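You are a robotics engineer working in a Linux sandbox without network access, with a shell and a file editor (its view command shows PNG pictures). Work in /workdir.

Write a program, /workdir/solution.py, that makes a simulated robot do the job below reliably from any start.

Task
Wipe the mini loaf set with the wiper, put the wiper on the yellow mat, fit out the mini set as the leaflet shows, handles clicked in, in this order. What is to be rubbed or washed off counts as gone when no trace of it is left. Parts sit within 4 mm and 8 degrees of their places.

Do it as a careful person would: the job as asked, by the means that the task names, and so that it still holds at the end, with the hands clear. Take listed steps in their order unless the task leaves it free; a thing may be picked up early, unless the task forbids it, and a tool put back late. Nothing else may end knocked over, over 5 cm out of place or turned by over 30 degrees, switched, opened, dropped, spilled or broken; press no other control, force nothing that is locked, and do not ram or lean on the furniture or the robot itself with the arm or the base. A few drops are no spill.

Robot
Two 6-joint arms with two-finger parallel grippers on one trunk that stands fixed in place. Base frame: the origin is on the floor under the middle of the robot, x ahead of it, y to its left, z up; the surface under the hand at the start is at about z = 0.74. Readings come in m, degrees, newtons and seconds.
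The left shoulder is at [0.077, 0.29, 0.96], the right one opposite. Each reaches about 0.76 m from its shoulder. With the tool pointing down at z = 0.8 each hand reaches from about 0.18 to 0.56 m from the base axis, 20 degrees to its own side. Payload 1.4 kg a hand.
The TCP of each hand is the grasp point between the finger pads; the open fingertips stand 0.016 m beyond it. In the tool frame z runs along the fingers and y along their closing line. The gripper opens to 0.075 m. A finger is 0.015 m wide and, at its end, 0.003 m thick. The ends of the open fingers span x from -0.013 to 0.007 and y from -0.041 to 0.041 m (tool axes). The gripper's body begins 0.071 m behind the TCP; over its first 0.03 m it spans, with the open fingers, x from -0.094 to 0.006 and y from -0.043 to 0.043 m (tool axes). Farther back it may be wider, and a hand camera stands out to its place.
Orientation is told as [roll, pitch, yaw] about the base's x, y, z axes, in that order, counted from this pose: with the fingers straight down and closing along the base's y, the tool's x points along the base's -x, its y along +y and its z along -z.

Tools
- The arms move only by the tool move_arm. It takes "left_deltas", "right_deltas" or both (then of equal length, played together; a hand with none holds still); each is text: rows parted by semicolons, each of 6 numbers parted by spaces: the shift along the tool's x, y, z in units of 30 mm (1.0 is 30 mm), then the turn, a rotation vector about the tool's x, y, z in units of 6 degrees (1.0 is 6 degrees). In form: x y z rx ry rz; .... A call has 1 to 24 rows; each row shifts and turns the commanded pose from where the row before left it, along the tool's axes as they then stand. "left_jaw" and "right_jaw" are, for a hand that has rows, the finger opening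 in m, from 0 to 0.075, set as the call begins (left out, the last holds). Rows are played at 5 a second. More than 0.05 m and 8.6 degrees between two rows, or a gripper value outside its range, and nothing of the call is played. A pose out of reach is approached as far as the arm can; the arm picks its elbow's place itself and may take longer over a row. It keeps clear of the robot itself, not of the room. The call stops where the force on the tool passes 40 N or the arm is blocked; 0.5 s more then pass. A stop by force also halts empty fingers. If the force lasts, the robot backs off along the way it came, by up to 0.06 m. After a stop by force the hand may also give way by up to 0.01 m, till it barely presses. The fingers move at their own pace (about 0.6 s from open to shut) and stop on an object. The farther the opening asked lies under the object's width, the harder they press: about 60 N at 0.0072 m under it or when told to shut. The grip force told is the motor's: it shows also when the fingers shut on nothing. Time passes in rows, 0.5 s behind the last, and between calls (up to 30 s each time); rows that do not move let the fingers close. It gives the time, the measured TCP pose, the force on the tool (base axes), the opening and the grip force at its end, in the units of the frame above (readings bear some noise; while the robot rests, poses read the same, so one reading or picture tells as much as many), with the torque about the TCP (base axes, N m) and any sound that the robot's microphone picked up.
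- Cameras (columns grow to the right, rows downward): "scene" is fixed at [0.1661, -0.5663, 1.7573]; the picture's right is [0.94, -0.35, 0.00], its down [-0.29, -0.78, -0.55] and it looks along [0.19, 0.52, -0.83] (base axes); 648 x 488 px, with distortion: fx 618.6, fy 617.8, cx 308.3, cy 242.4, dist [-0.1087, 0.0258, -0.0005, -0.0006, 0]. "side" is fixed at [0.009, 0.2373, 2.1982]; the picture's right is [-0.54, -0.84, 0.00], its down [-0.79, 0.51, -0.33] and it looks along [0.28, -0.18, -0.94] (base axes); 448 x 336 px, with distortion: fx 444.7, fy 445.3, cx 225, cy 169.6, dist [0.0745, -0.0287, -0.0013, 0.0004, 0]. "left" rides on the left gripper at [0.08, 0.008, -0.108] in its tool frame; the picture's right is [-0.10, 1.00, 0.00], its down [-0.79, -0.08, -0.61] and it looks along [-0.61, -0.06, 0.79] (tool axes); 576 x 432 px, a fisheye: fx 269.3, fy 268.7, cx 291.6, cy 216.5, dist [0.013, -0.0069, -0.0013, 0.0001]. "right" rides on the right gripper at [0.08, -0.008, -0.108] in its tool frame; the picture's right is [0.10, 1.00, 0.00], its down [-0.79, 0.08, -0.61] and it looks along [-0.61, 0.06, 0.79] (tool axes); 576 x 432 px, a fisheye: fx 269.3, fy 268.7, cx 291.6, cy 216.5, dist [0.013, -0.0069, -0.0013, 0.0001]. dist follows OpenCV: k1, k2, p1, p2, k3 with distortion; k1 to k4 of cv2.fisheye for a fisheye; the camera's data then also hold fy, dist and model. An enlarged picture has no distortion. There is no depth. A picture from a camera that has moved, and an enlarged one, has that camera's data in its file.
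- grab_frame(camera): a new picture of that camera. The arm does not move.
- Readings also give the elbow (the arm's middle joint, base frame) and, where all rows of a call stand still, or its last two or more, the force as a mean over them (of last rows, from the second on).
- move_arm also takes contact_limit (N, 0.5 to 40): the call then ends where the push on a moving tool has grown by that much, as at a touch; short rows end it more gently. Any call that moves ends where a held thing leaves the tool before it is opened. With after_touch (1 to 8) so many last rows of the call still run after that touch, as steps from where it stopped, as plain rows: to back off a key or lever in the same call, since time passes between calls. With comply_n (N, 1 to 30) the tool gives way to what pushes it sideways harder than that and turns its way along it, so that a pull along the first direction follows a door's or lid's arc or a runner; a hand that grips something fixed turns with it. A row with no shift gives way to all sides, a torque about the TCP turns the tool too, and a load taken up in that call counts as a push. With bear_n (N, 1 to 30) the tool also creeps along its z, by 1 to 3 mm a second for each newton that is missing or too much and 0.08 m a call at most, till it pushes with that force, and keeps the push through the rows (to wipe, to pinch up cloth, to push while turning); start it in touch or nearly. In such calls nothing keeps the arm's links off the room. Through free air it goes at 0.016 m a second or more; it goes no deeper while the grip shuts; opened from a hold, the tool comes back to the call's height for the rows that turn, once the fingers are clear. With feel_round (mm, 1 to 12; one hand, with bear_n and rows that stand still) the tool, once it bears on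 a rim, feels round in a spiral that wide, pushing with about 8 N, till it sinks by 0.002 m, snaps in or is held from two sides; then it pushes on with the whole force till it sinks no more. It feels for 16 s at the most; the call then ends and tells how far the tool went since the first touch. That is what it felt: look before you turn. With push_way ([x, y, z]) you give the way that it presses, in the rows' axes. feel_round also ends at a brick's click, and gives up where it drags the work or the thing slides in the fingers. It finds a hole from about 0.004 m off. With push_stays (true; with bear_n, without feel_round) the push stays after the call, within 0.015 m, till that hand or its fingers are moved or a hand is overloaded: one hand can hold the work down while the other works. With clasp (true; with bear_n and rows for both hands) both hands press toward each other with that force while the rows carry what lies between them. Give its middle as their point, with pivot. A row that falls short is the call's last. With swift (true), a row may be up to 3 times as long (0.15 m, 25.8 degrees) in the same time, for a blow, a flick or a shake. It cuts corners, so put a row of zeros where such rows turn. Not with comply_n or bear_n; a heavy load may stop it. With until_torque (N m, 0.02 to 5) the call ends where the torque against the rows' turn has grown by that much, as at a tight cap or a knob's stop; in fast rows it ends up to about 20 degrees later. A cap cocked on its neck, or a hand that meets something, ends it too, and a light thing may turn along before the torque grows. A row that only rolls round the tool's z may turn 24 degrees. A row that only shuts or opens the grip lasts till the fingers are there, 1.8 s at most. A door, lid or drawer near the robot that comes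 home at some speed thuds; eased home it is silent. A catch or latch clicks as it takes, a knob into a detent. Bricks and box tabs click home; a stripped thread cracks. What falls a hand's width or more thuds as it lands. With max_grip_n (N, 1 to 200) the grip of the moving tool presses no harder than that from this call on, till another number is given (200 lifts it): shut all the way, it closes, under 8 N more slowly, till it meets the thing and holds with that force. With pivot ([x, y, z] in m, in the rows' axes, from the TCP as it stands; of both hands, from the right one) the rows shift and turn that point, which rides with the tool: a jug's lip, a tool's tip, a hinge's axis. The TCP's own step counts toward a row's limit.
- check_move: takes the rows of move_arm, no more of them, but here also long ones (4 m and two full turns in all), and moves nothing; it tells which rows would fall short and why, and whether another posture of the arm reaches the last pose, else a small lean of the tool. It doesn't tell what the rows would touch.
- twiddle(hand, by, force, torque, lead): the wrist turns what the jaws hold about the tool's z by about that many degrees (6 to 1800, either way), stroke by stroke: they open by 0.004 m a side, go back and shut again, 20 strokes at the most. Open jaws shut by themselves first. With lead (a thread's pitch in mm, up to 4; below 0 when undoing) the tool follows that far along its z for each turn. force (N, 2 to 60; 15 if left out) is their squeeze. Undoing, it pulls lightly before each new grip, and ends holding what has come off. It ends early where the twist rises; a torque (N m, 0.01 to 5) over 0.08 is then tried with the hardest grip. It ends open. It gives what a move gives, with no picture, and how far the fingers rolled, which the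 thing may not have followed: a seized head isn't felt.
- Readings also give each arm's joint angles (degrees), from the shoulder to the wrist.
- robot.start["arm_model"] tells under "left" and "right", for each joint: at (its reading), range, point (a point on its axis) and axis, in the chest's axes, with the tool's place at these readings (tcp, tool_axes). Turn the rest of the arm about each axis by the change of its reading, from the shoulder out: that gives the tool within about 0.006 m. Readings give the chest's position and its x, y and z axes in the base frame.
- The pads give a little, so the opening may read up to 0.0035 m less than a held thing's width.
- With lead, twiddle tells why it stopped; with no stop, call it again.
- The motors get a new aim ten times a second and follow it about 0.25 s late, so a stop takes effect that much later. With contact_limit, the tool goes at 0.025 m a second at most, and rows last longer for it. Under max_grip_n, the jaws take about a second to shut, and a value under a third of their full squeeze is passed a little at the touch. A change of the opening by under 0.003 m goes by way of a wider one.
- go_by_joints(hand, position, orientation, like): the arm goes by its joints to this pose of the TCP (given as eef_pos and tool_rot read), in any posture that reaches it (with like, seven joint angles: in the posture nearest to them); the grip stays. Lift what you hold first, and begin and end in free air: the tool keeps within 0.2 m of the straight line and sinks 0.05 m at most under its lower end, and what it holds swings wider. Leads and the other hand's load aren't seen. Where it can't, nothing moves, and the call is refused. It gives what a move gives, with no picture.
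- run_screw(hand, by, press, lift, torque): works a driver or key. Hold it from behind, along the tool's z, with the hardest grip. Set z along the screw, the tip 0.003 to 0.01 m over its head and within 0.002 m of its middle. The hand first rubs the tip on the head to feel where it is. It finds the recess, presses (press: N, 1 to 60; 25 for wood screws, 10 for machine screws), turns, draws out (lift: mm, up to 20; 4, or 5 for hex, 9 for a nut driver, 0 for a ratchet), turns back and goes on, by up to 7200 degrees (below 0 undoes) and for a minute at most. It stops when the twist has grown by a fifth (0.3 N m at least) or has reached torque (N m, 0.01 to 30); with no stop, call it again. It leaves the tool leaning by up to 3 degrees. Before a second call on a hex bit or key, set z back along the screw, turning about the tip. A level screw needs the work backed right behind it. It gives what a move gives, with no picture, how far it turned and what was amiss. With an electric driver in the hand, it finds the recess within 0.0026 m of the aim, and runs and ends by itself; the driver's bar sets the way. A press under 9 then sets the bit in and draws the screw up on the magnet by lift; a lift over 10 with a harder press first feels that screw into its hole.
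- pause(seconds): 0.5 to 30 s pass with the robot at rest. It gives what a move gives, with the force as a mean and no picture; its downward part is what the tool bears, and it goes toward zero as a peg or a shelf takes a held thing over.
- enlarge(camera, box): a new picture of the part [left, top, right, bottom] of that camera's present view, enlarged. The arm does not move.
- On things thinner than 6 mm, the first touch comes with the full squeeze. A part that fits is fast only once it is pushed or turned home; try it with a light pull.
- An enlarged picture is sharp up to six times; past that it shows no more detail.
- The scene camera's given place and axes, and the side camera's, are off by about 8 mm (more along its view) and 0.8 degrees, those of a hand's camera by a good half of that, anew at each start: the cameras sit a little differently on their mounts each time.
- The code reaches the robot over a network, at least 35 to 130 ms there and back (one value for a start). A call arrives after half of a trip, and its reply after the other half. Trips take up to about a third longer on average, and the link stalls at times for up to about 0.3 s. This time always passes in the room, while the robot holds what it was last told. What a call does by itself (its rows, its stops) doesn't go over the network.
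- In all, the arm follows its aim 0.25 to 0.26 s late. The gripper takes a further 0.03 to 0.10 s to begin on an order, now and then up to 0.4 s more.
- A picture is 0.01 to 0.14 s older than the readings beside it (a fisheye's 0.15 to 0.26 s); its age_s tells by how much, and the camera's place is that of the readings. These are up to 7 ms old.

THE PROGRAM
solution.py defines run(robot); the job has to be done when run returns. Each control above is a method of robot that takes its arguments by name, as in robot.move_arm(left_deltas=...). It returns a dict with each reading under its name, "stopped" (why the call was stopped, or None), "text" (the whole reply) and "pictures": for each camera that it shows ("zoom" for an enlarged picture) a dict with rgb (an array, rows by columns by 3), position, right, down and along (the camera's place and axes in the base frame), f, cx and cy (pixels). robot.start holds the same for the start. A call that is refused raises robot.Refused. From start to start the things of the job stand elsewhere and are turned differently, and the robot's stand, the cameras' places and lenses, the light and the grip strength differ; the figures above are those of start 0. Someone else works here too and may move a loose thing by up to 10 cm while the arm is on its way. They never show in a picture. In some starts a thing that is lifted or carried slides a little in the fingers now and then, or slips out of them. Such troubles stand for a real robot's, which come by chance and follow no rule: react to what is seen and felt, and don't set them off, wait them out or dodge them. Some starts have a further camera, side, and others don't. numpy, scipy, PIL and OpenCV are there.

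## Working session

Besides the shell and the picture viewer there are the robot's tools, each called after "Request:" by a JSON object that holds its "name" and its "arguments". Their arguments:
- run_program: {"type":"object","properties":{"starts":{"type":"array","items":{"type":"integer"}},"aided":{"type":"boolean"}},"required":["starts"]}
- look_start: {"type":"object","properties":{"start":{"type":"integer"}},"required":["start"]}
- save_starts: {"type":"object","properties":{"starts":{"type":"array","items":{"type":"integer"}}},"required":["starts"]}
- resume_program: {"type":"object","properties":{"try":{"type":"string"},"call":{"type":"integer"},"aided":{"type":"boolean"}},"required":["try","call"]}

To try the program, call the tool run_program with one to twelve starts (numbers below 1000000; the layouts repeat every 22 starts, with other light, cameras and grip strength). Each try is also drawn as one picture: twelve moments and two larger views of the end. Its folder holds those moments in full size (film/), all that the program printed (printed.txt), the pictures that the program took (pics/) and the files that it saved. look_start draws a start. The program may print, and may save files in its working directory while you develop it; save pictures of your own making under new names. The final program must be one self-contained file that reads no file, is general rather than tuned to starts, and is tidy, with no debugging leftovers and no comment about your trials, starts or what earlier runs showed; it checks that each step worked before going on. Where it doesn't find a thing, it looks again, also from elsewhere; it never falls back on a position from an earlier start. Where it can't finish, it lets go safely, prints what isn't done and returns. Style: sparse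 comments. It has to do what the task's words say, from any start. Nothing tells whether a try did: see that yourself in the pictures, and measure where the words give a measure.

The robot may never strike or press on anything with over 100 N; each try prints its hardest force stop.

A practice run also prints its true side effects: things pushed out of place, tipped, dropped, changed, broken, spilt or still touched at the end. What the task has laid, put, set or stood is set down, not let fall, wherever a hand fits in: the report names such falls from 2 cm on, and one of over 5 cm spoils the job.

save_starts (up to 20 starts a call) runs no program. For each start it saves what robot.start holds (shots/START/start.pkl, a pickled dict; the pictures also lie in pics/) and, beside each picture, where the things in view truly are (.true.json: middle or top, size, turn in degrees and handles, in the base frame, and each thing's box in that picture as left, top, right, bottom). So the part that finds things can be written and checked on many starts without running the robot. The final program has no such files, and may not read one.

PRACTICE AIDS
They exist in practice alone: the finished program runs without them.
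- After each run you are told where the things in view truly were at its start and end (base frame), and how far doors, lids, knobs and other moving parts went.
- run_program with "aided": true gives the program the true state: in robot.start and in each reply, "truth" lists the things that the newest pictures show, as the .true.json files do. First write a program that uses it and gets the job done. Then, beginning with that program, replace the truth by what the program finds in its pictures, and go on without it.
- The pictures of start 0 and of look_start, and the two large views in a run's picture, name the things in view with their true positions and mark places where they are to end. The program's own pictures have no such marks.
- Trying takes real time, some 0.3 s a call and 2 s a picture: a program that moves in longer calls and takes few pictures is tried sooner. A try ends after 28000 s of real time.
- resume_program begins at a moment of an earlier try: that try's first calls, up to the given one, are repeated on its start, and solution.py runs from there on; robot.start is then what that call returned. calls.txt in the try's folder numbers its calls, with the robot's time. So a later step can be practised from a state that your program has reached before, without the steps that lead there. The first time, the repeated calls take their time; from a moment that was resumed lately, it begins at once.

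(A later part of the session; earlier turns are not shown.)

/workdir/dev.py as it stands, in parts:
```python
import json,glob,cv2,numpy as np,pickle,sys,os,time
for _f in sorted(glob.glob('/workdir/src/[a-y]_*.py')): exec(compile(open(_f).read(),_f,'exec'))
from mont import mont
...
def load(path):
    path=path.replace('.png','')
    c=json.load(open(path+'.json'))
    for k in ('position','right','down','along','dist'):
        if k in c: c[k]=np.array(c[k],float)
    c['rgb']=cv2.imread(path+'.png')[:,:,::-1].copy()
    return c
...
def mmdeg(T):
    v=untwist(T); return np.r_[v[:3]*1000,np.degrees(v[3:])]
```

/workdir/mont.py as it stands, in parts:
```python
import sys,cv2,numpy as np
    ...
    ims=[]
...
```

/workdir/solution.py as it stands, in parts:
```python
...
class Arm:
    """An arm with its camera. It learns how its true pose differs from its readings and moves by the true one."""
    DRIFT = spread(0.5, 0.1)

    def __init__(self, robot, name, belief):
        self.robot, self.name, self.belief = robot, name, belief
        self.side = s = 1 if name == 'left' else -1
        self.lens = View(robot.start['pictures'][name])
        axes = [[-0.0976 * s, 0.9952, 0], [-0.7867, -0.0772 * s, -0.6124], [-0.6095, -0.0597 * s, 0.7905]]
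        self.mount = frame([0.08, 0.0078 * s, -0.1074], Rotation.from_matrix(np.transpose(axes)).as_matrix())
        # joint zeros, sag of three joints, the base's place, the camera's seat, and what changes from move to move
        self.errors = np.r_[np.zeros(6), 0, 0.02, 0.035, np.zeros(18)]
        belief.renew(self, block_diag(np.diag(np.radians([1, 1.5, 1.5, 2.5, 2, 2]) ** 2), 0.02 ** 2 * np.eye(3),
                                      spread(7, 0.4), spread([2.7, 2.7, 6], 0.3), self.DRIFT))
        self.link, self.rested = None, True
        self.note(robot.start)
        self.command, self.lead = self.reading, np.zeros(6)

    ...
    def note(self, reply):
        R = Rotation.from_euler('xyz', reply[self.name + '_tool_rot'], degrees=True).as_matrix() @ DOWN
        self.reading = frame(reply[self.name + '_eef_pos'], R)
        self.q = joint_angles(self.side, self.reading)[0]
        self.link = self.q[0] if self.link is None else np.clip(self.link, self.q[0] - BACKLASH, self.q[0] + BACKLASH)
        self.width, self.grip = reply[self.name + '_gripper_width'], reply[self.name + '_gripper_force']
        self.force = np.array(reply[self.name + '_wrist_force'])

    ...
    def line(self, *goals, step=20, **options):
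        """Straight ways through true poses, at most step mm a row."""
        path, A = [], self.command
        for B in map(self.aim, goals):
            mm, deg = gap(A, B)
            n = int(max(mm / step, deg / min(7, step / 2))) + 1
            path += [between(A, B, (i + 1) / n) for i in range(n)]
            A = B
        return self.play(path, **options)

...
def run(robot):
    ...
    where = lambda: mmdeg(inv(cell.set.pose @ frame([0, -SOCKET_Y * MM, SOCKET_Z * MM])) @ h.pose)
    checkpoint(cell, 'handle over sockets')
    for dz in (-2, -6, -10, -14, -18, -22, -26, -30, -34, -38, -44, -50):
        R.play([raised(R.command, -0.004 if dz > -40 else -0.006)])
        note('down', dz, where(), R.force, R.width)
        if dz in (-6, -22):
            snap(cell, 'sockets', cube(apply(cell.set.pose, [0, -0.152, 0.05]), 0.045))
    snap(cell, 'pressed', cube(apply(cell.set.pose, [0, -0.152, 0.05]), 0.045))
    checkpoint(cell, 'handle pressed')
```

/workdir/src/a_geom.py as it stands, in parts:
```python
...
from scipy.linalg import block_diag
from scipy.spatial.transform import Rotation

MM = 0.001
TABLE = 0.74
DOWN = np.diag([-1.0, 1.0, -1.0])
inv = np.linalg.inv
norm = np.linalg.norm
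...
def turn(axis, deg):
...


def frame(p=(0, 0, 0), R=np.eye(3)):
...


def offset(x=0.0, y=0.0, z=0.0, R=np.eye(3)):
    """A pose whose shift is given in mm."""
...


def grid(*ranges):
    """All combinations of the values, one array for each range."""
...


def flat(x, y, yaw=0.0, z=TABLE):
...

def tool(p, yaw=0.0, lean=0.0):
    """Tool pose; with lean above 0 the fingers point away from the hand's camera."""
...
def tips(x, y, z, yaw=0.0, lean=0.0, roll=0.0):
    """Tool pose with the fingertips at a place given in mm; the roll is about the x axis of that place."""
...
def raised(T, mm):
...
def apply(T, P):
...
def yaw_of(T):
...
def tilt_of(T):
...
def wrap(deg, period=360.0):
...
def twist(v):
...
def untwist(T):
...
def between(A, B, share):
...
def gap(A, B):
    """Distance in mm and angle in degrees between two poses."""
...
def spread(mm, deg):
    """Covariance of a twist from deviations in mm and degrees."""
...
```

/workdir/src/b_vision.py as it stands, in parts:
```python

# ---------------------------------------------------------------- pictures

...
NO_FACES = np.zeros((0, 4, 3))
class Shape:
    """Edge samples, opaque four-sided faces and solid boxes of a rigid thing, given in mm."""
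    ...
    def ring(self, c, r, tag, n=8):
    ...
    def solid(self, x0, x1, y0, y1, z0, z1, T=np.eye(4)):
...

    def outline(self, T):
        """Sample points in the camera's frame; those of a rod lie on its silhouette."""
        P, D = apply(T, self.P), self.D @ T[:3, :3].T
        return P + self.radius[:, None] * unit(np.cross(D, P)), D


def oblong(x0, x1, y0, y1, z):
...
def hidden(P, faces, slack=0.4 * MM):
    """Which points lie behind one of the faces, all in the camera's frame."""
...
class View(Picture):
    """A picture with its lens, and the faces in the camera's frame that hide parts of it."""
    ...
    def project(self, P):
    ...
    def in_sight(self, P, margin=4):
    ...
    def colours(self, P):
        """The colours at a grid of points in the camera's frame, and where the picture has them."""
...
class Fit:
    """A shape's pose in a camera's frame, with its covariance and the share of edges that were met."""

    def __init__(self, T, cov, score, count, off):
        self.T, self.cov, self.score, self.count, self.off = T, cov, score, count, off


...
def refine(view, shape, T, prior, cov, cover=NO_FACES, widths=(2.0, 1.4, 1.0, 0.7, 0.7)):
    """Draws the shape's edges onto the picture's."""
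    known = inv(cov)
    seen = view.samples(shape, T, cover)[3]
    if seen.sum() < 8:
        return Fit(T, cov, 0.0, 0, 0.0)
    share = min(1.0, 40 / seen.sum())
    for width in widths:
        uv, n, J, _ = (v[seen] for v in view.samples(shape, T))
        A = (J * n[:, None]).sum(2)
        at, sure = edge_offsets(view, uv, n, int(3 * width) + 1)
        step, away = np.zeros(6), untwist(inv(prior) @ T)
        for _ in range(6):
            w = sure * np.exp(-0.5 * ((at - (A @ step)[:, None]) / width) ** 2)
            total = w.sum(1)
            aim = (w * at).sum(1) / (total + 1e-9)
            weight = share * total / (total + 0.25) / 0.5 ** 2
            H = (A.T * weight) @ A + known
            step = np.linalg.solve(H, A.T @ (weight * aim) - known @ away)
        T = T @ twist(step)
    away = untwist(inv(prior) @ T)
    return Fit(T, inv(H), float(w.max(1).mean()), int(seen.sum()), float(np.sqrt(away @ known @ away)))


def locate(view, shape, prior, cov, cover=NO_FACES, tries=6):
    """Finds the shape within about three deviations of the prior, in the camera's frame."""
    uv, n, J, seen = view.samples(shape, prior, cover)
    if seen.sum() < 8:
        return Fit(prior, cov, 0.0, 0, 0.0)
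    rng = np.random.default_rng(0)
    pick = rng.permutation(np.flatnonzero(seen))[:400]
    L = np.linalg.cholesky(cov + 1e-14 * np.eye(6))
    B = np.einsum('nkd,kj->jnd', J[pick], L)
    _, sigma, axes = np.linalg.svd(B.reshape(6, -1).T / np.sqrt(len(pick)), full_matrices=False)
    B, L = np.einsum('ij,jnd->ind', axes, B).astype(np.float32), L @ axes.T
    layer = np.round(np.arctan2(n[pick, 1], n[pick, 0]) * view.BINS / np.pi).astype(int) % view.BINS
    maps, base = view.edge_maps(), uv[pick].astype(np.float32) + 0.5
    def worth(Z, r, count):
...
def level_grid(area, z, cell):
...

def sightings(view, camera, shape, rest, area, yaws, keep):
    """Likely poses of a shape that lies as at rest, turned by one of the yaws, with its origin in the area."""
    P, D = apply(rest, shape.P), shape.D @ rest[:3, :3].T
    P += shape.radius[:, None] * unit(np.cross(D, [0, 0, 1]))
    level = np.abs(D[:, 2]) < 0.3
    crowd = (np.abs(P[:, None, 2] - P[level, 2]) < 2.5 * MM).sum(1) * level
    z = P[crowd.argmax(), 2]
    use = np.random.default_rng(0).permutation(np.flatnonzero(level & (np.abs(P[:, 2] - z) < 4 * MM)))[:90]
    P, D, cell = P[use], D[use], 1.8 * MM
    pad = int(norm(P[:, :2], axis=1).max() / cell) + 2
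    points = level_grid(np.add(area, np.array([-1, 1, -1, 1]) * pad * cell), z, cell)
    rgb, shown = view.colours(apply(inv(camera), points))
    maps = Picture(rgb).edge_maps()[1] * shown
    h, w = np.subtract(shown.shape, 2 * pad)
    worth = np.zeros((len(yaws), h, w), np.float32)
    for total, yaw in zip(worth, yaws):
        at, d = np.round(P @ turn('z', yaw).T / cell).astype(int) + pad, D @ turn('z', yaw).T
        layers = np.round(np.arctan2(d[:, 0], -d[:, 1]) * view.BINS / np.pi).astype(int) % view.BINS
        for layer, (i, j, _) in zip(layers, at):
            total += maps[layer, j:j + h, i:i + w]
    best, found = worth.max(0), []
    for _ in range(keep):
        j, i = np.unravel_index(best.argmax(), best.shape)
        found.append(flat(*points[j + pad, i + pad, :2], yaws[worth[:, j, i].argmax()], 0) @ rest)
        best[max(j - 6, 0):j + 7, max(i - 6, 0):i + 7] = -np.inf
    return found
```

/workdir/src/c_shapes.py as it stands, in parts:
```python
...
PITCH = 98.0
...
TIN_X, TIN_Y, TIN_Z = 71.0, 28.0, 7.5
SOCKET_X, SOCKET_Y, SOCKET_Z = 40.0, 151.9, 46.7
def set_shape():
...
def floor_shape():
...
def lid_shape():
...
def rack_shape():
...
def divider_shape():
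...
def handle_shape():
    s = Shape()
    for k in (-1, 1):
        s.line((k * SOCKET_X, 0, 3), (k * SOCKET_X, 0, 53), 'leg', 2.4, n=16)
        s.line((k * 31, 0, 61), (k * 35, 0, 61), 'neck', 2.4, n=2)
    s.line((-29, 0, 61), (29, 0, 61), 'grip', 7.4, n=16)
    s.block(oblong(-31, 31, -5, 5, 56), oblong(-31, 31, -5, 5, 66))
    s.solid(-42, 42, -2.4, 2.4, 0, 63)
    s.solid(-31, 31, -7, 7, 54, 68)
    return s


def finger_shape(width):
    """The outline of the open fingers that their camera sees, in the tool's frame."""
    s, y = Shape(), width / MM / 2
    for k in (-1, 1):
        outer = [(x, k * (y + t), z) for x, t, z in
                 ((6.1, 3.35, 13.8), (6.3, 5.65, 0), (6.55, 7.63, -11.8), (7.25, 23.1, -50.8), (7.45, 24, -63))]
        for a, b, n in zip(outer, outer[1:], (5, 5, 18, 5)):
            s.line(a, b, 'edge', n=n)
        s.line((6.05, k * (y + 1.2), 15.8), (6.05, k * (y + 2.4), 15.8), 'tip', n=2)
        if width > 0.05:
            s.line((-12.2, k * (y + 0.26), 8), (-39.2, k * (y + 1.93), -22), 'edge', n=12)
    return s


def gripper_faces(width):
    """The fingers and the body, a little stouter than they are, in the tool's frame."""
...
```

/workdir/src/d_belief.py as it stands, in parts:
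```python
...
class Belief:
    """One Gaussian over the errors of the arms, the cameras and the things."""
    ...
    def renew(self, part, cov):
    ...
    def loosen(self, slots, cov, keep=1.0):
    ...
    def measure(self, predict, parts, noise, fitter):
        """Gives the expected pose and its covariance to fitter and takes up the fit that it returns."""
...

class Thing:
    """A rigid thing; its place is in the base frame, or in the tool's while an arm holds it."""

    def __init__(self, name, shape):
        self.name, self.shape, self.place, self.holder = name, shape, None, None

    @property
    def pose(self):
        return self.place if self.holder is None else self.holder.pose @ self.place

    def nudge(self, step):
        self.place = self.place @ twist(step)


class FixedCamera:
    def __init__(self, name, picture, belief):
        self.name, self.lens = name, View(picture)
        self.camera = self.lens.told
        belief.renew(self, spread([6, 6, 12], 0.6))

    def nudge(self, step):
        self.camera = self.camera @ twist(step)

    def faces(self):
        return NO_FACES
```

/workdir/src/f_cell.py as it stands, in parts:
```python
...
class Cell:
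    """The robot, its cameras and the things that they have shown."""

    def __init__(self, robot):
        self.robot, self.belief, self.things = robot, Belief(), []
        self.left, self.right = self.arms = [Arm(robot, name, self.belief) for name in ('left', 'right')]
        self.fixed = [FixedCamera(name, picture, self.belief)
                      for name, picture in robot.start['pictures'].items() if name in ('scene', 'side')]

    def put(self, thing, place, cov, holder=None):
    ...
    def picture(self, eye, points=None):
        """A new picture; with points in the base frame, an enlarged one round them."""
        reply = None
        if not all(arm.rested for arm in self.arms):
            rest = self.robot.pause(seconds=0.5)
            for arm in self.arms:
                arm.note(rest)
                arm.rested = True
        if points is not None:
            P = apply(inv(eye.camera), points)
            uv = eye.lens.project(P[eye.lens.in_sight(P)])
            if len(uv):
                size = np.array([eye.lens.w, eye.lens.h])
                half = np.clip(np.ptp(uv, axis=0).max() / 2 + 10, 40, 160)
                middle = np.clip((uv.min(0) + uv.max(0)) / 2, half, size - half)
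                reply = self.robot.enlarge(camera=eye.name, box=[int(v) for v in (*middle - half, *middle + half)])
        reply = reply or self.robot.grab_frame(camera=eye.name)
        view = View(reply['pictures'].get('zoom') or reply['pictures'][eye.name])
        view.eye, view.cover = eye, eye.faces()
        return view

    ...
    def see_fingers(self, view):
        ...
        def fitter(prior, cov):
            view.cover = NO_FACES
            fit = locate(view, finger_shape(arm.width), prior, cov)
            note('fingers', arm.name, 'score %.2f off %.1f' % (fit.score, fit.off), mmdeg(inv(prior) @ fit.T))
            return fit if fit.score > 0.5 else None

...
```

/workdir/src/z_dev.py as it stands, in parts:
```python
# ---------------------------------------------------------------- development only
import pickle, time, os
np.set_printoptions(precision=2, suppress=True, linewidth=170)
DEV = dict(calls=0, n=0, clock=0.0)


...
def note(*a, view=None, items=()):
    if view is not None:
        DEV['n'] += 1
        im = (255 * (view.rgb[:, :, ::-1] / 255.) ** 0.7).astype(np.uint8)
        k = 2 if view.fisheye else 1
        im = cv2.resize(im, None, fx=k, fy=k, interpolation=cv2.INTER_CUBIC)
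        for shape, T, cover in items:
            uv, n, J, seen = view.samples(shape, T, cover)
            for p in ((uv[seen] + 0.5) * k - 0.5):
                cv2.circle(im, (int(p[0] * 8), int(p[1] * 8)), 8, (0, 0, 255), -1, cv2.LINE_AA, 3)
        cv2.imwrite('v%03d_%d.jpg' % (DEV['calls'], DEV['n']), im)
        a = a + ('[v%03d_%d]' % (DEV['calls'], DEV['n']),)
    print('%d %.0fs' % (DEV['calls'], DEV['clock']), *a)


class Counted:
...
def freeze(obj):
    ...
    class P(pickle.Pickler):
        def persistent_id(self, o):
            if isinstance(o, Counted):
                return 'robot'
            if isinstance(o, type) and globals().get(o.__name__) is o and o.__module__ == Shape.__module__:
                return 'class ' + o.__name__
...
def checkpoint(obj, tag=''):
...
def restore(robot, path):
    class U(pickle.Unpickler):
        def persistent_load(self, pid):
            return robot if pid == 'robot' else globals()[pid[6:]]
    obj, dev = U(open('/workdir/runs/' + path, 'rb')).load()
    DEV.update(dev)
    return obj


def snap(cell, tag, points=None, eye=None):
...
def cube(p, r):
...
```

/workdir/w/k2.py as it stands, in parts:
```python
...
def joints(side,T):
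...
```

```bash
cd /workdir && cat > src/e_arm.py <<'EOF'


# ---------------------------------------------------------------- arms

LINKS = np.array([0.264, 0.2522, 0.074])
HAND = np.array([0.044, 0.0, 0.1664])
BACKLASH = np.radians(0.14)
FRICTION = np.radians([0.27, 0.38, 0.24, 0.12, 0.22, 0.27])


def joint_angles(T):
    """Angles of the six joints for tool poses in the shoulder's frame, and the degrees left before a limit."""
    x, z = T[..., :3, 0], T[..., :3, 2]
    W = T[..., :3, 3] - T[..., :3, :3] @ HAND
    swing = np.arctan2(W[..., 1], W[..., 0])
    c, s, (upper, fore, wrist) = np.cos(swing), np.sin(swing), LINKS
    pitch = np.arctan2(z[..., 0] * c + z[..., 1] * s, -z[..., 2])
    r, h = np.hypot(W[..., 0], W[..., 1]) - wrist * np.sin(pitch) - 0.02, W[..., 2] + wrist * np.cos(pitch)
    stretch = (r * r + h * h - upper ** 2 - fore ** 2) / (2 * upper * fore)
    elbow = np.arccos(np.clip(stretch, -1, 0.97))
    shoulder = np.arctan2(r, h) - np.arctan2(fore * np.sin(elbow), upper + fore * np.cos(elbow))
    ahead = np.stack([c * np.cos(pitch), s * np.cos(pitch), np.sin(pitch)], -1)
    q = np.stack([swing, shoulder, elbow, np.pi - pitch - shoulder - elbow, np.arcsin(z[..., 1] * c - z[..., 0] * s),
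                  np.arctan2((np.cross(x, ahead) * z).sum(-1), -(ahead * x).sum(-1))], -1)
    d = np.degrees(q)
    left = [(0.95 - stretch) * 120, 150 - d[..., 2], 82 - np.abs(d[..., 3] - 13.76), 80 - np.abs(d[..., 4]),
            111 - np.abs(d[..., 5]), 100 - np.abs(d[..., 0])]
    return q, np.min(left, 0)


def linkage(q):
    """Tool poses in the shoulder's frame for angles of the joints."""
    bends, d = np.cumsum(q[..., 1:4], -1), np.degrees(q)
    r, h = 0.02 + np.sin(bends) @ LINKS, np.cos(bends) @ LINKS
    R = turn('z', d[..., 0]) @ turn('y', d[..., 1:4].sum(-1) - 180) @ turn('x', d[..., 4]) @ DOWN @ turn('z', d[..., 5])
    return frame(np.stack([r * np.cos(q[..., 0]), r * np.sin(q[..., 0]), h], -1) + R @ HAND, R)


class Arm:
    """An arm with its camera. It learns how its true pose differs from its readings and moves by the true one."""
    DRIFT = spread(0.5, 0.1)

    def __init__(self, robot, name, belief):
        self.robot, self.name, self.belief = robot, name, belief
        self.side = s = 1 if name == 'left' else -1
        self.shoulder = frame([0.06, 0.3 * s, 0.96])
        self.lens = View(robot.start['pictures'][name])
        axes = [[-0.0976 * s, 0.9952, 0], [-0.7867, -0.0772 * s, -0.6124], [-0.6095, -0.0597 * s, 0.7905]]
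        self.mount = frame([0.08, 0.0078 * s, -0.1074], Rotation.from_matrix(np.transpose(axes)).as_matrix())
        # joint zeros, sag of three joints, the base's place, the camera's seat, and what changes from move to move
        self.errors = np.r_[np.zeros(6), 0, 0.02, 0.035, np.zeros(18)]
        belief.renew(self, block_diag(np.diag(np.radians([1, 1.5, 1.5, 2.5, 2, 2]) ** 2), 0.02 ** 2 * np.eye(3),
                                      spread(7, 0.4), spread([2.7, 2.7, 6], 0.3), self.DRIFT))
        self.q, self.rested, self.held, self.parked = None, True, None, False
        self.read(robot.start)
        self.command, self.meant, self.bias, self.adrift = self.reading, self.q, np.zeros(6), True

    def nudge(self, step):
        self.errors = self.errors + step

    def read(self, reply):
        R = Rotation.from_euler('xyz', reply[self.name + '_tool_rot'], degrees=True).as_matrix() @ DOWN
        self.reading = frame(reply[self.name + '_eef_pos'], R)
        q = joint_angles(inv(self.shoulder) @ self.reading)[0]
        if self.q is not None:
            q[0] = np.clip(self.q[0], q[0] - BACKLASH, q[0] + BACKLASH)
        self.q, self.width = q, reply[self.name + '_gripper_width']
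        self.force = np.array(reply[self.name + '_wrist_force'])

    def misreading(self, q):
        """By how much the joints truly stand beyond their readings."""
        levers = np.sin(np.cumsum(q[..., 1:4], -1)) * (LINKS + [0, 0, 0.056])
        error = np.zeros_like(q) + self.errors[:6]
        error[..., 1:4] += self.errors[6:9] * np.cumsum(levers[..., ::-1], -1)[..., ::-1]
        return error

    def placed(self, q):
        """The true poses of the tool at these readings of the joints."""
        return self.shoulder @ twist(self.errors[9:15]) @ linkage(q + self.misreading(q)) @ twist(self.errors[21:])

    def angles(self, T):
        """The readings at which the tool truly has the poses T, and the degrees left before a limit."""
        true, slack = joint_angles(inv(self.shoulder @ twist(self.errors[9:15])) @ T @ inv(twist(self.errors[21:])))
        return true - self.misreading(true - self.misreading(true)), slack

    @property
    def pose(self):
        return self.placed(self.q)

    @property
    def eye(self):
        return self.mount @ twist(self.errors[15:21])

    @property
    def camera(self):
        return self.pose @ self.eye

    def faces(self):
        return apply(inv(self.eye), gripper_faces(self.width))

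    def send(self, commands, jaw=None, **options):
        """Plays commanded poses as rows; False where the call was cut short."""
        self.heard, self.rested, self.parked = '', False, False
        for first in range(0, len(commands), 24):
            rows = []
            for T in commands[first:first + 24]:
                step = untwist(inv(self.command) @ T) / np.repeat([0.03, np.radians(6)], 3)
                rows.append(' '.join('%.5f' % v for v in step))
                self.command = T
            if jaw is not None:
                options[self.name + '_jaw'] = float(jaw)
            reply = self.robot.move_arm(**{self.name + '_deltas': ';'.join(rows)}, **options)
            self.heard += reply['text']
            self.read(reply)
            if reply['stopped']:
                self.command, self.meant, self.adrift = self.reading, self.q, True
                return False
        return True

    def play(self, path, free=True, **options):
        """Follows joint angles, leading each joint by its friction; in free air it learns the lead."""
        start, before, commands = self.pose, self.q, [self.command]
        for q in path:
            way = np.tanh((q - before) / np.radians(0.08))
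            T = self.shoulder @ linkage(q + self.bias + way * FRICTION)
            n = int(max(np.divide(gap(commands[-1], T), (48, 8.4)))) + 1
            commands += [between(commands[-1], T, (i + 1) / n) for i in range(n)]
            before = q
        self.q = np.r_[np.clip(self.q[0], path[-1][0] - 2 * BACKLASH, path[-1][0] + 2 * BACKLASH), self.q[1:]] \
            if np.ptp(np.r_[self.q[0], path[:, 0]]) > 10 * BACKLASH else self.q
        whole = self.send(commands[1:], **options)
        log_move(self, path, way, free)  # dev
        moved = gap(start, self.pose)[0]
        if whole:
            self.meant = path[-1]
            if free:
                self.bias = np.clip(self.bias * np.exp(-moved / 200) + 0.6 * (self.meant - self.q), -0.02, 0.02)
        keep = np.exp(-0.02 - moved / 80)
        self.errors[21:] *= keep
        self.belief.loosen(self.slots[21:], (1 - keep ** 2) * self.DRIFT, keep)
        return whole

    def line(self, *goals, step=15, **options):
        """Straight ways through true poses, at most step mm a row."""
        path, A = [], self.placed(self.meant)
        for B in goals:
            n = int(max(np.divide(gap(A, B), (step, min(7, step / 2))))) + 1
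            path += [between(A, B, (i + 1) / n) for i in range(n)]
            A = B
        return self.play(self.angles(np.array(path))[0], **options)

    def jaws(self, opening, **options):
        return self.send([self.command], opening, **options)

    def regain(self):
        """Makes the commanded pose known again; the hand has to be in free air."""
        angles = Rotation.from_matrix(self.command[:3, :3] @ DOWN).as_euler('xyz', degrees=True)
        try:
            self.read(self.robot.go_by_joints(hand=self.name, position=self.command[:3, 3].tolist(),
                                              orientation=angles.tolist()))
            self.adrift, self.rested, self.bias = False, False, np.zeros(6)
        except self.robot.Refused:
            pass


# ---------------------------------------------------------------- keeping clear

def hand_balls(opening):
    """Centres and radii of balls along the edges of the fingers, the gripper's body, the wrist and the camera."""
    y, balls = opening / MM / 2, []
    for z, back, thick in ((15, -7, 3), (8, -13, 4.3), (0, -19, 5.7), (-10, -28, 7.5), (-22, -41, 12),
                           (-36, -62, 17.5), (-50, -84, 23)):
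        for k in (-1, 1):
            balls += [(x, k * (y + t), z, 1) for x, t in ((6, 1), (6, thick - 1), (back / 2, thick - 1), (back, 1.5))]
    side = max(y + 14, 38)
    balls += [(x, k * side, z, 13) for x in (-2, -30, -58, -86) for k in (-1, 0, 1) for z in (-72, -94)]
    balls += [(-44, 0, -130, 38), (-85, 0, -125, 22), (-44, 0, -175, 50), (87, 0, -116, 21)]
    balls += [(x, 0, -122, 9) for x in (10, 30, 50)]
    balls = np.array(balls, float) * MM
    return balls[:, :3], balls[:, 3]


class Room:
    """The solid boxes of things as they stand, and the table."""

    def __init__(self, things, table=TABLE):
        self.table = table
        self.seats = np.concatenate([np.zeros((0, 4, 4))] + [t.pose @ t.shape.seats for t in things])
        self.halves = np.concatenate([np.zeros((0, 3))] + [t.shape.halves for t in things])

    def clearance(self, P, radii=0.0):
        """In mm and up to 30, for each group of balls; the last axis but one runs over a group."""
        least = np.minimum(P[..., 2] - self.table - radii, 0.03).astype(np.float32)
        radii, flat_least = np.broadcast_to(radii, least.shape).ravel(), least.reshape(-1)
        x, y, z = P.reshape(-1, 3).T.astype(np.float32)
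        for T, half in zip(self.seats, self.halves):
            c, size = T[:3, 3], np.abs(T[:3, :3]) @ half + 0.03
            near = np.flatnonzero(z - radii < c[2] + size[2])
            near = near[(np.abs(x[near] - c[0]) < size[0] + radii[near]) & (np.abs(y[near] - c[1]) < size[1] + radii[near])]
            out = np.abs((np.stack([x[near], y[near], z[near]], 1) - c) @ T[:3, :3]) - half
            d = norm(np.maximum(out, 0), axis=1) + np.minimum(out.max(1), 0) - radii[near]
            flat_least[near] = np.minimum(flat_least[near], d)
        return least.min(-1) / MM

    def strain(self, arm, T, opening, least=0.0):
        """What speaks against tool poses: nearness to the arm's limits and to things; infinite where they fail."""
        slack = arm.angles(T)[1]
        cost, fine = np.full(slack.shape, np.inf), slack > 0
        centres, radii = hand_balls(opening)
        clear = self.clearance(apply(T[fine], centres), radii) - least
        cost[fine] = np.where(clear > 0, (np.maximum(24 - slack[fine], 0) / 10) ** 2 + (np.maximum(5 - clear, 0) / 3) ** 2,
                              np.inf)
        return cost
EOF
cat > w/t7.py <<'EOF'
from dev import *
rng=np.random.default_rng(0)
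q=np.radians(rng.uniform([-60,0,30,-40,-60,-100],[60,70,120,80,60,100],(5,6)))
print(np.abs(joint_angles(linkage(q))[0]-q).max())
class R: start=pickle.load(open('shots/3/start.pkl','rb'))
b=Belief(); a=Arm(R,'left',b); print(np.degrees(a.q), R.start['left_joint angles'] if 'left_joint angles' in R.start else list(R.start))
a.errors+=rng.standard_normal(27)*np.sqrt(np.diag(b.cov))
print(np.abs(np.degrees(a.angles(a.placed(q))[0]-q)).max())
t=time.time(); [a.camera for _ in range(100)]; print((time.time()-t)/100)
EOF
./py w/t7.py
```

```text
9.992007221626409e-16
[-29.13  13.1   67.23  99.76  -0.05 -28.83] [29.2, 13.1, 0.0, 81.0, 85.9, 89.9, 28.9]
4.826647759500228e-05
0.0003127884864807129
```

```bash
cd /workdir && python3 - <<'EOF'
p='src/e_arm.py'; s=open(p).read()
s=s.replace('''        start, before, commands = self.pose, self.q, [self.command]
''','''        start, before, swing, commands = self.pose, self.q, self.q[0], [self.command]
''').replace('''            before = q
        self.q = np.r_[np.clip(self.q[0], path[-1][0] - 2 * BACKLASH, path[-1][0] + 2 * BACKLASH), self.q[1:]] \\
            if np.ptp(np.r_[self.q[0], path[:, 0]]) > 10 * BACKLASH else self.q
''','''            before, swing = q, np.clip(swing, q[0] - 3 * BACKLASH, q[0] + 3 * BACKLASH)
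        self.q = np.r_[swing, self.q[1:]]
''').replace('''    def jaws(self''','''    def reach(self, goal, mm=1.2, tries=3):
        for _ in range(tries):
            self.line(goal, step=12)
            if gap(self.pose, goal)[0] < mm:
                break

    def jaws(self''')
open(p,'w').write(s)
p='src/d_belief.py'; s=open(p).read()
a=s.index('class Thing:'); b=s.index('class FixedCamera')
s=s[:a]+'''class Thing:
    """A rigid thing. Its place is in the frame of what holds it (an arm, another thing or the base); None when lost."""

    def __init__(self, kind):
        self.kind, self.name, self.shape = kind, kind.name, kind.shape
        self.place = self.holder = None
        self.done = False

    @property
    def pose(self):
        return self.place if self.holder is None else self.holder.pose @ self.place

    def points(self):
        return apply(self.pose, self.shape.P)

    def nudge(self, step):
        if self.place is not None:
            self.place = self.place @ twist(step)


'''+s[b:]
open(p,'w').write(s)
p='src/b_vision.py'; s=open(p).read()
s=s.replace('''def sightings(view, camera, shape, rest, area, yaws, keep):
    """Likely poses of a shape that lies as at rest, turned by one of the yaws, with its origin in the area."""''','''def sightings(view, camera, shape, rest, area, yaws, taken, keep):
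    """Likely poses of a shape that lies as at rest, turned by one of the yaws, in the area and off the taken outlines."""''')
s=s.replace('''    best, found = worth.max(0), []
''','''    best, found = worth.max(0), []
    for outline in taken:
        cv2.fillConvexPoly(best, cv2.convexHull(((outline[:, :2] - area[::2]) / cell).astype(np.int32)), -1.0)
''')
s=s.replace("= -np.inf\n    return found","= -1.0\n    return found")
s=s.replace('''    def outline(self, T):''','''    def add(self, other, T):
        self.P, self.D = np.r_[self.P, apply(T, other.P)], np.r_[self.D, other.D @ T[:3, :3].T]
        self.radius, self.tag = np.r_[self.radius, other.radius], np.r_[self.tag, other.tag]
        self.faces = np.r_[self.faces, apply(T, other.faces)]

    def corners(self):
        return apply(self.seats, self.halves[:, None] * np.transpose(grid(*[(-1, 1)] * 3)))

    def outline(self, T):''')
s=s.replace('''    def __init__(self, T, cov, score, count, off):
        self.T, self.cov, self.score, self.count, self.off = T, cov, score, count, off
''','''    def __init__(self, T, cov, met=np.zeros(0), tags=np.zeros(0, str), off=0.0):
        self.T, self.cov, self.count, self.off = T, cov, len(met), off
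        self.score = met.mean() if len(met) else 0.0
        self.tab = met[tags == 'tab'].mean() if (tags == 'tab').sum() > 7 else self.score
''').replace("Fit(T, cov, 0.0, 0, 0.0)","Fit(T, cov)").replace("Fit(prior, cov, 0.0, 0, 0.0)","Fit(prior, cov)").replace("float(w.max(1).mean()), int(seen.sum()), float(","w.max(1), shape.tag[seen], float(")
open(p,'w').write(s)
p='src/c_shapes.py'; s=open(p).read()
s=s.replace('''        s.line((k * 31, 0, 61), (k * 35, 0, 61), 'neck', 2.4, n=2)
''','''        s.line((k * 31, 0, 61), (k * 35, 0, 61), 'neck', 2.4, n=2)
        s.line((k * SOCKET_X, -0.6, 1.4), (k * SOCKET_X, 0.6, 1.4), 'tip', 1.4, n=4)
        end = Shape()
        end.ring((0, 0, 0), 7.3, 'end', 14)
        s.add(end, offset(k * 31, 0, 61, turn('y', 90)))
''').replace("oblong(-31, 31, -5, 5, 56), oblong(-31, 31, -5, 5, 66)","oblong(-30, 30, -5, 5, 56), oblong(-30, 30, -5, 5, 66)")
s=s.replace('''def finger_shape(width):''','''SLOTS = offset(np.array([-38, 0, 38]), 0, 4)
HOLES = offset(0, np.array([-70, -112]), 4)


def loaded_rack_shape():
    s = rack_shape()
    for shape, places in ((divider_shape(), SLOTS), (handle_shape(), HOLES)):
        for T in places:
            s.add(shape, T)
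    return s


def block_shape(x, y, low, high):
    s = Shape()
    s.solid(-x, x, -y, y, low, high)
    return s


def finger_shape(width):''')
open(p,'w').write(s)
EOF
cat > src/f_kinds.py <<'EOF'


# ---------------------------------------------------------------- kinds of things

HALF_TURN = offset(R=turn('z', 180))
ON_TABLE = spread([3, 3, 0.3], [0.1, 0.1, 2])


class Kind:
    """A shape with the turns to try when it is sought, and the tool poses by which it can be held."""

    def __init__(self, name, shape, yaws=None, grips=None, cost=None, opening=0.0, thickness=0.0, least=0.55):
        self.name, self.shape, self.yaws, self.least = name, shape, yaws, least
        self.grips, self.cost, self.opening, self.thickness = grips, cost, opening, thickness


def plate_grips(x, heights, shifts, leans):
    """Grips from above on an upright plate that faces along x."""
    z, shift, lean, way = grid(heights, shifts, leans, (-1, 1))
    return tips(x, way * shift, z, 90 * way, lean), ((lean - 20) / 16) ** 2 + shift / 12 + (z - min(heights)) / 6


def handle_grips():
    shift, lean, roll, way = grid((0, -10), (15, 28, 38, 46), (-55, -45, -35, -20, 0, 20, 35, 45, 55), (-1, 1))
    grips = offset(z=61, R=turn('x', roll)) @ tips(way * (shift + 11 * np.tan(np.radians(lean))), 0, -10, 90 - 90 * way, lean)
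    return grips, ((lean - 25) / 18) ** 2 + ((np.abs(roll) - 15) / 30) ** 2 - shift / 20


ROUND, SQUARE = np.arange(-90, 90, 4), np.arange(-24, 25, 3)
SET = Kind('loaf set', set_shape(), SQUARE, least=0.4)
RACK = Kind('rack', rack_shape(), SQUARE, least=0.45)
FLOOR = Kind('false floor', floor_shape(), ROUND, *plate_grips(0, (13, 16), (0, 9), (12, 20, 27, 33)), 0.03, 0.009)
DIVIDER = Kind('divider', divider_shape(), ROUND, *plate_grips(0, (26, 29), (0, 10), (12, 20, 28, 35, 41)), 0.018, 0.0016)
LID = Kind('lid', lid_shape(), ROUND, *plate_grips(-82.3, (15.5,), (0,), (8, 16, 25, 34)), 0.024, 0.0024)
HANDLE = Kind('handle', handle_shape(), ROUND, *handle_grips(), 0.029, 0.0146)
CLOTH = Kind('wiper', block_shape(60, 60, -10, 85), opening=0.06, thickness=0.002)


def reddish(rgb):
    r, g, b = np.moveaxis(rgb.astype(float) + 3, -1, 0)
    return (r > 1.65 * g) & (r > 1.3 * b) & (b > 0.75 * g)


def yellowish(rgb):
    r, g, b = np.moveaxis(rgb.astype(float) + 3, -1, 0)
    return (g > 1.65 * b) & (r > g) & (r < 1.65 * g)


def largest_patch(mask, least):
    """The largest patch of a mask once its thin parts are gone; None if it has too few cells."""
    labels, n = ndimage.label(cv2.morphologyEx(mask.astype(np.uint8), cv2.MORPH_OPEN, np.ones((3, 3), np.uint8)))
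    sizes = np.bincount(labels.ravel(), minlength=2)[1:]
    return labels == sizes.argmax() + 1 if sizes.max() >= least else None
EOF
git mv 2>/dev/null; rm src/f_cell.py; cat > src/g_cell.py <<'EOF'


# ---------------------------------------------------------------- looking

BENCH = np.array([0.24, 0.78, -0.48, 0.56])


class Astray(Exception):
    """A thing is not where it was thought to be."""

    def __init__(self, thing):
        self.thing = thing


class Stuck(Exception):
    """The job cannot go on."""


def around(point, reach):
    return np.repeat(point[:2], 2) + np.array([-1, 1, -1, 1]) * reach


class Cell:
    """The robot, its cameras and the things that they have shown."""

    def __init__(self, robot):
        self.robot, self.belief, self.things = robot, Belief(), []
        self.left, self.right = self.arms = [Arm(robot, name, self.belief) for name in ('left', 'right')]
        self.fixed = [FixedCamera(name, robot.start['pictures'][name], self.belief)
                      for name in ('scene', 'side') if name in robot.start['pictures']]
        self.set, self.rack, self.cloth, self.mat = Thing(SET), Thing(RACK), Thing(CLOTH), None
        self.floors, self.dividers, self.lids = ([Thing(kind) for _ in range(3)] for kind in (FLOOR, DIVIDER, LID))
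        self.handles = [Thing(HANDLE), Thing(HANDLE)]

    def known(self, *but):
        return [thing for thing in self.things if thing.place is not None and thing not in but]

    def room(self, *but):
        return Room([thing for thing in self.known(*but) if not isinstance(thing.holder, Arm)])

    def put(self, thing, place, cov, holder=None):
        thing.place, thing.holder = place, holder
        self.belief.renew(thing, cov)
        for arm in self.arms:
            arm.held = thing if holder is arm else None if arm.held is thing else arm.held
        if thing not in self.things:
            self.things.append(thing)

    def lose(self, thing):
        self.put(thing, None, ON_TABLE)
        thing.done = False

    def doubt(self, thing, cov):
        self.belief.loosen(thing.slots, cov)

    def picture(self, eye, points=None):
        """A new picture; with points in the base frame, an enlarged one round them."""
        reply = None
        if not all(arm.rested for arm in self.arms):
            rest = self.robot.pause(seconds=0.5)
            for arm in self.arms:
                arm.read(rest)
                arm.rested = True
        if points is not None:
            P = apply(inv(eye.camera), points)
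            uv = eye.lens.project(P[eye.lens.in_sight(P)])
            if len(uv):
                size = np.array([eye.lens.w, eye.lens.h])
                half = np.clip(np.ptp(uv, axis=0).max() / 2 + 12, 40, 160)
                middle = np.clip((uv.min(0) + uv.max(0)) / 2, half, size - half)
                reply = self.robot.enlarge(camera=eye.name, box=[int(v) for v in (*middle - half, *middle + half)])
        reply = reply or self.robot.grab_frame(camera=eye.name)
        view = View(reply['pictures'].get('zoom') or reply['pictures'][eye.name])
        view.eye, view.cover = eye, eye.faces()
        return view

    def cover(self, eye, *but):
        back = inv(eye.camera)
        return np.concatenate([NO_FACES] + [apply(back @ other.pose, other.shape.faces) for other in self.known(*but)])

    def see(self, view, thing, shape=None):
        """Fits a thing to a picture and learns from it; None where it doesn't show as expected."""
        eye, cover, shape = view.eye, self.cover(view.eye, thing), shape or thing.shape

        def fitter(prior, cov):
            fit = locate(view, shape, prior, cov, cover)
            good = fit.score > thing.kind.least and fit.tab > 0.4 and fit.count > 24 and fit.off < 6
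            note_fit(self, view, thing, shape, prior, fit, cover, good)  # dev
            return fit if good else None

        noise = spread(0.5, 0.2) if view.fisheye else spread(0.2, 0.1)
        parts = {eye, thing, thing.holder or thing}
        return self.belief.measure(lambda: inv(eye.camera) @ thing.pose, parts, noise, fitter)

    def see_fingers(self, view):
        arm = view.eye

        def fitter(prior, cov):
            fit = locate(view, finger_shape(arm.width), prior, cov)
            note('fingers', arm.name, 'score %.2f off %.1f' % (fit.score, fit.off), mmdeg(inv(prior) @ fit.T))  # dev
            return fit if fit.score > 0.5 else None

        view.cover = NO_FACES
        self.belief.measure(lambda: inv(arm.eye), [arm], spread(0.3, 0.15), fitter)
        view.cover = arm.faces()

    def look(self, arm, thing, *others):
        """Learns from a wide picture of the set and the things, then from a close one of the first."""
        view = self.picture(arm)
        for other in (self.set, *others):
            self.see(view, other)
        wide = self.see(view, thing)
        return bool(self.see(self.picture(arm, thing.points()), thing) or wide)

    def search(self, view, lost, area):
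        """Looks for lost things of one kind on the table, and enters those that a close picture bears out."""
        eye, kind = view.eye, lost[0].kind
        shape = loaded_rack_shape() if kind is RACK else kind.shape
        taken = [box for thing in self.known() for box in apply(thing.pose, thing.shape.corners())]
        rough = spread([4, 4, 2], [1, 1, 2.5])

        def judge(picture, T):
            fit = locate(picture, shape, inv(eye.camera) @ T, rough, self.cover(eye), tries=2)
            T = eye.camera @ fit.T
            return (2 * fit.score + fit.tab) / 3 * (fit.count > 40), flat(*T[:2, 3], yaw_of(T))

        def free(T):
            return self.room().clearance(apply(T, kind.shape.P[::3])) > -9

        found = sightings(view, eye.camera, shape, flat(0, 0), area, kind.yaws, taken, 3 + 3 * len(lost))
        ranked = sorted((judge(view, T) for T in found if free(T)), key=lambda pair: -pair[0])
        for score, T in ranked:
            if lost and score > kind.least - 0.1 and free(T):
                close = view if kind is SET else self.picture(eye, apply(T, shape.P))
                turns = (T, T @ HALF_TURN) if kind is LID else (T,)
                score, T = max((judge(close, pose) for pose in turns), key=lambda pair: pair[0])
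                note('search', eye.name, kind.name, '%.2f' % score, T[:2, 3] * 1000, '%.0f' % yaw_of(T))  # dev
                if score > kind.least + 0.05:
                    self.put(lost[0], T, spread([15, 15, 0.3], [0.1, 0.1, 3]))
                    if self.see(close, lost[0], shape):
                        lost = lost[1:]
                    else:
                        self.lose(lost[0])

    def plan_view(self, view, z, area=BENCH, cell=2 * MM):
        """Points of a level grid, their colours, and which of them the picture has."""
        points = level_grid(area, z, cell)
        return (points, *view.colours(apply(inv(view.eye.camera), points)))

    def search_mat(self, view):
        points, rgb, shown = self.plan_view(view, TABLE + 4 * MM)
        patch = largest_patch(cv2.erode((shown & (yellowish(rgb) | reddish(rgb))).astype(np.uint8), np.ones((9, 9))), 3000)
        if patch is not None:
            patch = cv2.dilate(patch.astype(np.uint8), np.ones((9, 9))) & yellowish(rgb)
            centre, size, yaw = cv2.minAreaRect((points[patch > 0, :2] / MM).astype(np.float32))
            note('mat', view.eye.name, np.round(centre), np.round(size), round(yaw))  # dev
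            if min(size) > 150 and max(size) < 260:
                self.mat = Thing(Kind('mat', block_shape(size[0] / 2, size[1] / 2, 0, 4)))
                self.put(self.mat, flat(*np.multiply(centre, MM), yaw), ON_TABLE)

    def cloth_cells(self, view, z=TABLE + 10 * MM):
        """Where the picture shows the cloth, as points at about its height."""
        points, rgb, shown = self.plan_view(view, z)
        patch = largest_patch(shown & reddish(rgb), 350)
        return None if patch is None else points[patch]
EOF
cat > src/h_hands.py <<'EOF'


# ---------------------------------------------------------------- moving things

STILL = np.eye(4)[None]
LIFT = offset(z=np.array([0, 22, 50]))


class Place:
    """Poses for a thing in a holder's frame, the shifts on the way there, and slants that it may have in the hand."""

    def __init__(self, holder, poses, steps=LIFT, slants=STILL):
        self.holder, self.poses, self.steps, self.slants = holder, poses, steps, slants

    @property
    def origin(self):
        return np.eye(4) if self.holder is None else self.holder.pose


class Route:
    """An arm and a grip that take a thing, slanted as given, to a pose of a place."""

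    def __init__(self, cost, thing, arm=None, grip=None, start=None, place=None, pose=None, end=None):
        self.cost, self.thing, self.arm, self.grip = cost, thing, arm, grip
        self.start, self.place, self.pose, self.end = start, place, pose, end

    def at(self, x=0.0, y=0.0, z=0.0):
        """The tool's pose with the thing shifted by so many mm from its place."""
        return self.place.origin @ offset(x, y, z) @ self.pose @ self.end @ inv(self.thing.place)

    def miss(self):
        """The thing's shift from its place in mm."""
        return (inv(self.place.origin) @ self.thing.pose - self.pose)[:3, 3] / MM


def slants(*degrees):
    return offset(z=9) @ offset(R=turn('y', np.array(degrees))) @ offset(z=-9)


SLANTS = slants(0, -3, 3, -6, 6)


class Hands(Cell):

    def travel(self, arm, goal, jaw=None):
        """Goes by the joints, with the shoulder raised as far as what lies between asks for."""
        if not arm.held and jaw is None:
            jaw = arm.width
        for other in self.arms:
            if other is not arm and not other.parked and goal is not self.parking[arm.side]:
                self.park(other)
        room, (centres, radii) = self.room(), hand_balls(max(arm.width, jaw or 0))
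        if arm.held:
            load = apply(arm.held.place, np.r_[arm.held.shape.P[::4], arm.held.shape.corners().reshape(-1, 3)])
            centres, radii = np.r_[centres, load], np.r_[radii, np.zeros(len(load))]
        a, b, t = arm.meant, arm.angles(goal)[0], np.linspace(0, 1, 41)[:, None]
        ways = []
        for lift in np.radians([0, 3, 6, 10, 15, 22]):
            wait = min(0.12, lift)
            way = a + (b - a) * np.clip((t - wait) / (1 - 2 * wait), 0, 1)
            way[:, 1:2] -= lift * np.minimum(1, np.minimum(t, 1 - t) / 0.2)
            poses = arm.placed(way)
            clear = room.clearance(apply(poses, centres), radii)
            need = np.min([clear[i] + 0.25 * norm(poses[:, :3, 3] - poses[i, :3, 3], axis=1) / MM for i in (0, -1)], 0)
            ways.append((min(0, (clear - np.minimum(need, 22) + 2).min()), way, poses))
            if ways[-1][0] == 0:
                break
        _, way, poses = max(ways, key=lambda found: found[0])
        note('travel', arm.name, 'lifts', [round(float(w[0])) for w in ways], goal[:3, 3] * 1000)  # dev
        rows = np.cumsum([0] + [max(*np.divide(gap(A, B), (36, 7.2)), 1e-6) for A, B in zip(poses, poses[1:])])
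        share = np.linspace(0, 1, int(rows[-1] * 1.1) + 3)[1:]
        share -= 0.08 / np.pi * np.sin(2 * np.pi * share)
        path = np.transpose([np.interp(share * rows[-1], rows, joint) for joint in way.T])
        if arm.adrift and room.clearance(apply(arm.pose, centres), radii) > 20:
            arm.regain()
        for _ in range(3):
            if arm.play(path, jaw=jaw):
                break
            self.check(arm)
            path = path[norm(path - arm.q, axis=1).argmin():]
        self.check(arm)

    parking = {side: tool([0.16, 0.525 * side, 0.98], 66 * side, 5) for side in (-1, 1)}

    def park(self, *arms):
        for arm in arms:
            if not arm.parked:
                self.travel(arm, self.parking[arm.side])
                arm.parked = True

    def check(self, arm):
        """Raises Astray where the fingers have nothing between them any more."""
        thing = arm.held
        if thing and arm.width < 0.4 * thing.kind.thickness:
            note('SLIPPED', thing.name, arm.width, thing.pose[:3, 3] * 1000)  # dev
            raise Astray(thing)

    def lookouts(self, near=None):
        """Pictures from one place after the other, each with the area worth searching."""
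        if near is not None:
            for arm in self.arms:
                if not arm.parked:
                    yield self.picture(arm), around(near, 0.13)
        self.park(*self.arms)
        for camera in self.fixed:
            yield self.picture(camera), BENCH
        spots = np.transpose(grid((0.38, 0.58), (-0.32, -0.1, 0.12, 0.34)))
        for x, y in sorted(spots, key=lambda spot: 0 if near is None else norm(spot - near[:2])):
            arm = self.left if y > 0 else self.right
            self.travel(arm, tool([0.16 + 0.6 * x, y, 0.9], -20 * arm.side * (abs(y) < 0.2), 50 * x - 19), 0.075)
            view = self.picture(arm)
            if self.set.place is not None:
                self.see(view, self.set)
            yield view, around((x, y), 0.2)

    def find(self, things, near=None):
        for view, area in self.lookouts(near):
            for kind in dict.fromkeys(thing.kind for thing in things):
                lost = [thing for thing in things if thing.kind is kind and thing.place is None]
                if lost and (kind is SET or self.set.place is not None):
                    self.search(view, lost, area)
            if self.mat is None and self.set.place is not None:
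                self.search_mat(view)
            if self.mat and all(thing.place is not None for thing in things):
                return True
        return False

    def toil(self, arm, thing, place, room):
        """The cost of each grip at each pose of a place, and the slant that goes with it."""
        kind = thing.kind
        poses = place.origin @ place.steps @ (place.poses[:, None] @ place.slants)[:, :, None]
        cost = room.strain(arm, poses @ kind.grips[:, None, None, None], kind.opening).max(-1)
        cost += (np.degrees(np.arccos(place.slants[:, 2, 2])) / 3) ** 2
        return cost.min(-1), cost.argmin(-1)

    def plan(self, thing, goal, stands=()):
        """The best route to the goal, or the first of two that lead there by way of a stand."""
        room, kind = self.room(thing), thing.kind
        slotted = kind is DIVIDER and thing.holder is not None
        here = Place(thing.holder, thing.place[None], LIFT, SLANTS if slotted else STILL)
        out, into = ([self.toil(arm, thing, place, room) for arm in self.arms] for place in (here, goal))
        take, bring = (np.array([cost.min(1) for cost, _ in ends]) + kind.cost / 2 for ends in (out, into))
        best = Route(np.inf, thing)
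        for place in (goal, *stands):
            if place is not goal and (best.cost < 6 or not np.isfinite(take).any()):
                break
            there = into if place is goal else [self.toil(arm, thing, place, room) for arm in self.arms]
            costs = np.array([cost for cost, _ in there]) + kind.cost[:, None] / 2
            total = take[..., None] + costs
            if place is not goal:
                total += 6 + (bring[..., None] + costs).min((0, 1)) + norm(place.poses[:, :2, 3] - thing.place[:2, 3], axis=1)
            if total.size and total.min() < best.cost:
                a, g, p = np.unravel_index(total.argmin(), total.shape)
                best = Route(total.min(), thing, self.arms[a], kind.grips[g], here.slants[out[a][1][g, 0]],
                             place, place.poses[p], place.slants[there[a][1][g, p]])
        return best

    def table_stands(self, thing):
        """Free places among those that the job's things took up at the start."""
        poses = flat(*grid(np.arange(0.3, 0.62, 0.03), np.arange(-0.2, 0.5, 0.045), np.arange(-180, 180, 22.5)))
        P = apply(poses, thing.shape.P[::3])
        inside = (P[..., :2] @ self.bounds[:, :2].T + self.bounds[:, 2]).max((1, 2)) < 0.02
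        clear = Room(self.known(thing), 0).clearance(P[inside]) > 14
        return Place(None, poses[inside][clear], LIFT[::2])

    def pick(self, route):
        """Takes a thing up; False where it stands so differently that the route has to be planned anew."""
        arm, thing, kind = route.arm, route.thing, route.thing.kind
        planned = thing.pose
        self.travel(arm, raised(planned @ route.start @ route.grip, 45), kind.opening)
        if thing.holder is None:
            self.doubt(thing, spread([4, 4, 0], [0, 0, 2]))
        if not self.look(arm, thing, *{thing.holder} - {None, self.set}):
            raise Astray(thing)
        if np.any(np.greater(gap(planned, thing.pose), (14, 8))):
            return False
        pose = thing.pose @ route.start
        arm.line(raised(pose @ route.grip, 20))
        arm.reach(pose @ route.grip, 1.8, 2)
        note('grip at', mmdeg(inv(pose @ route.grip) @ arm.pose), arm.force)  # dev
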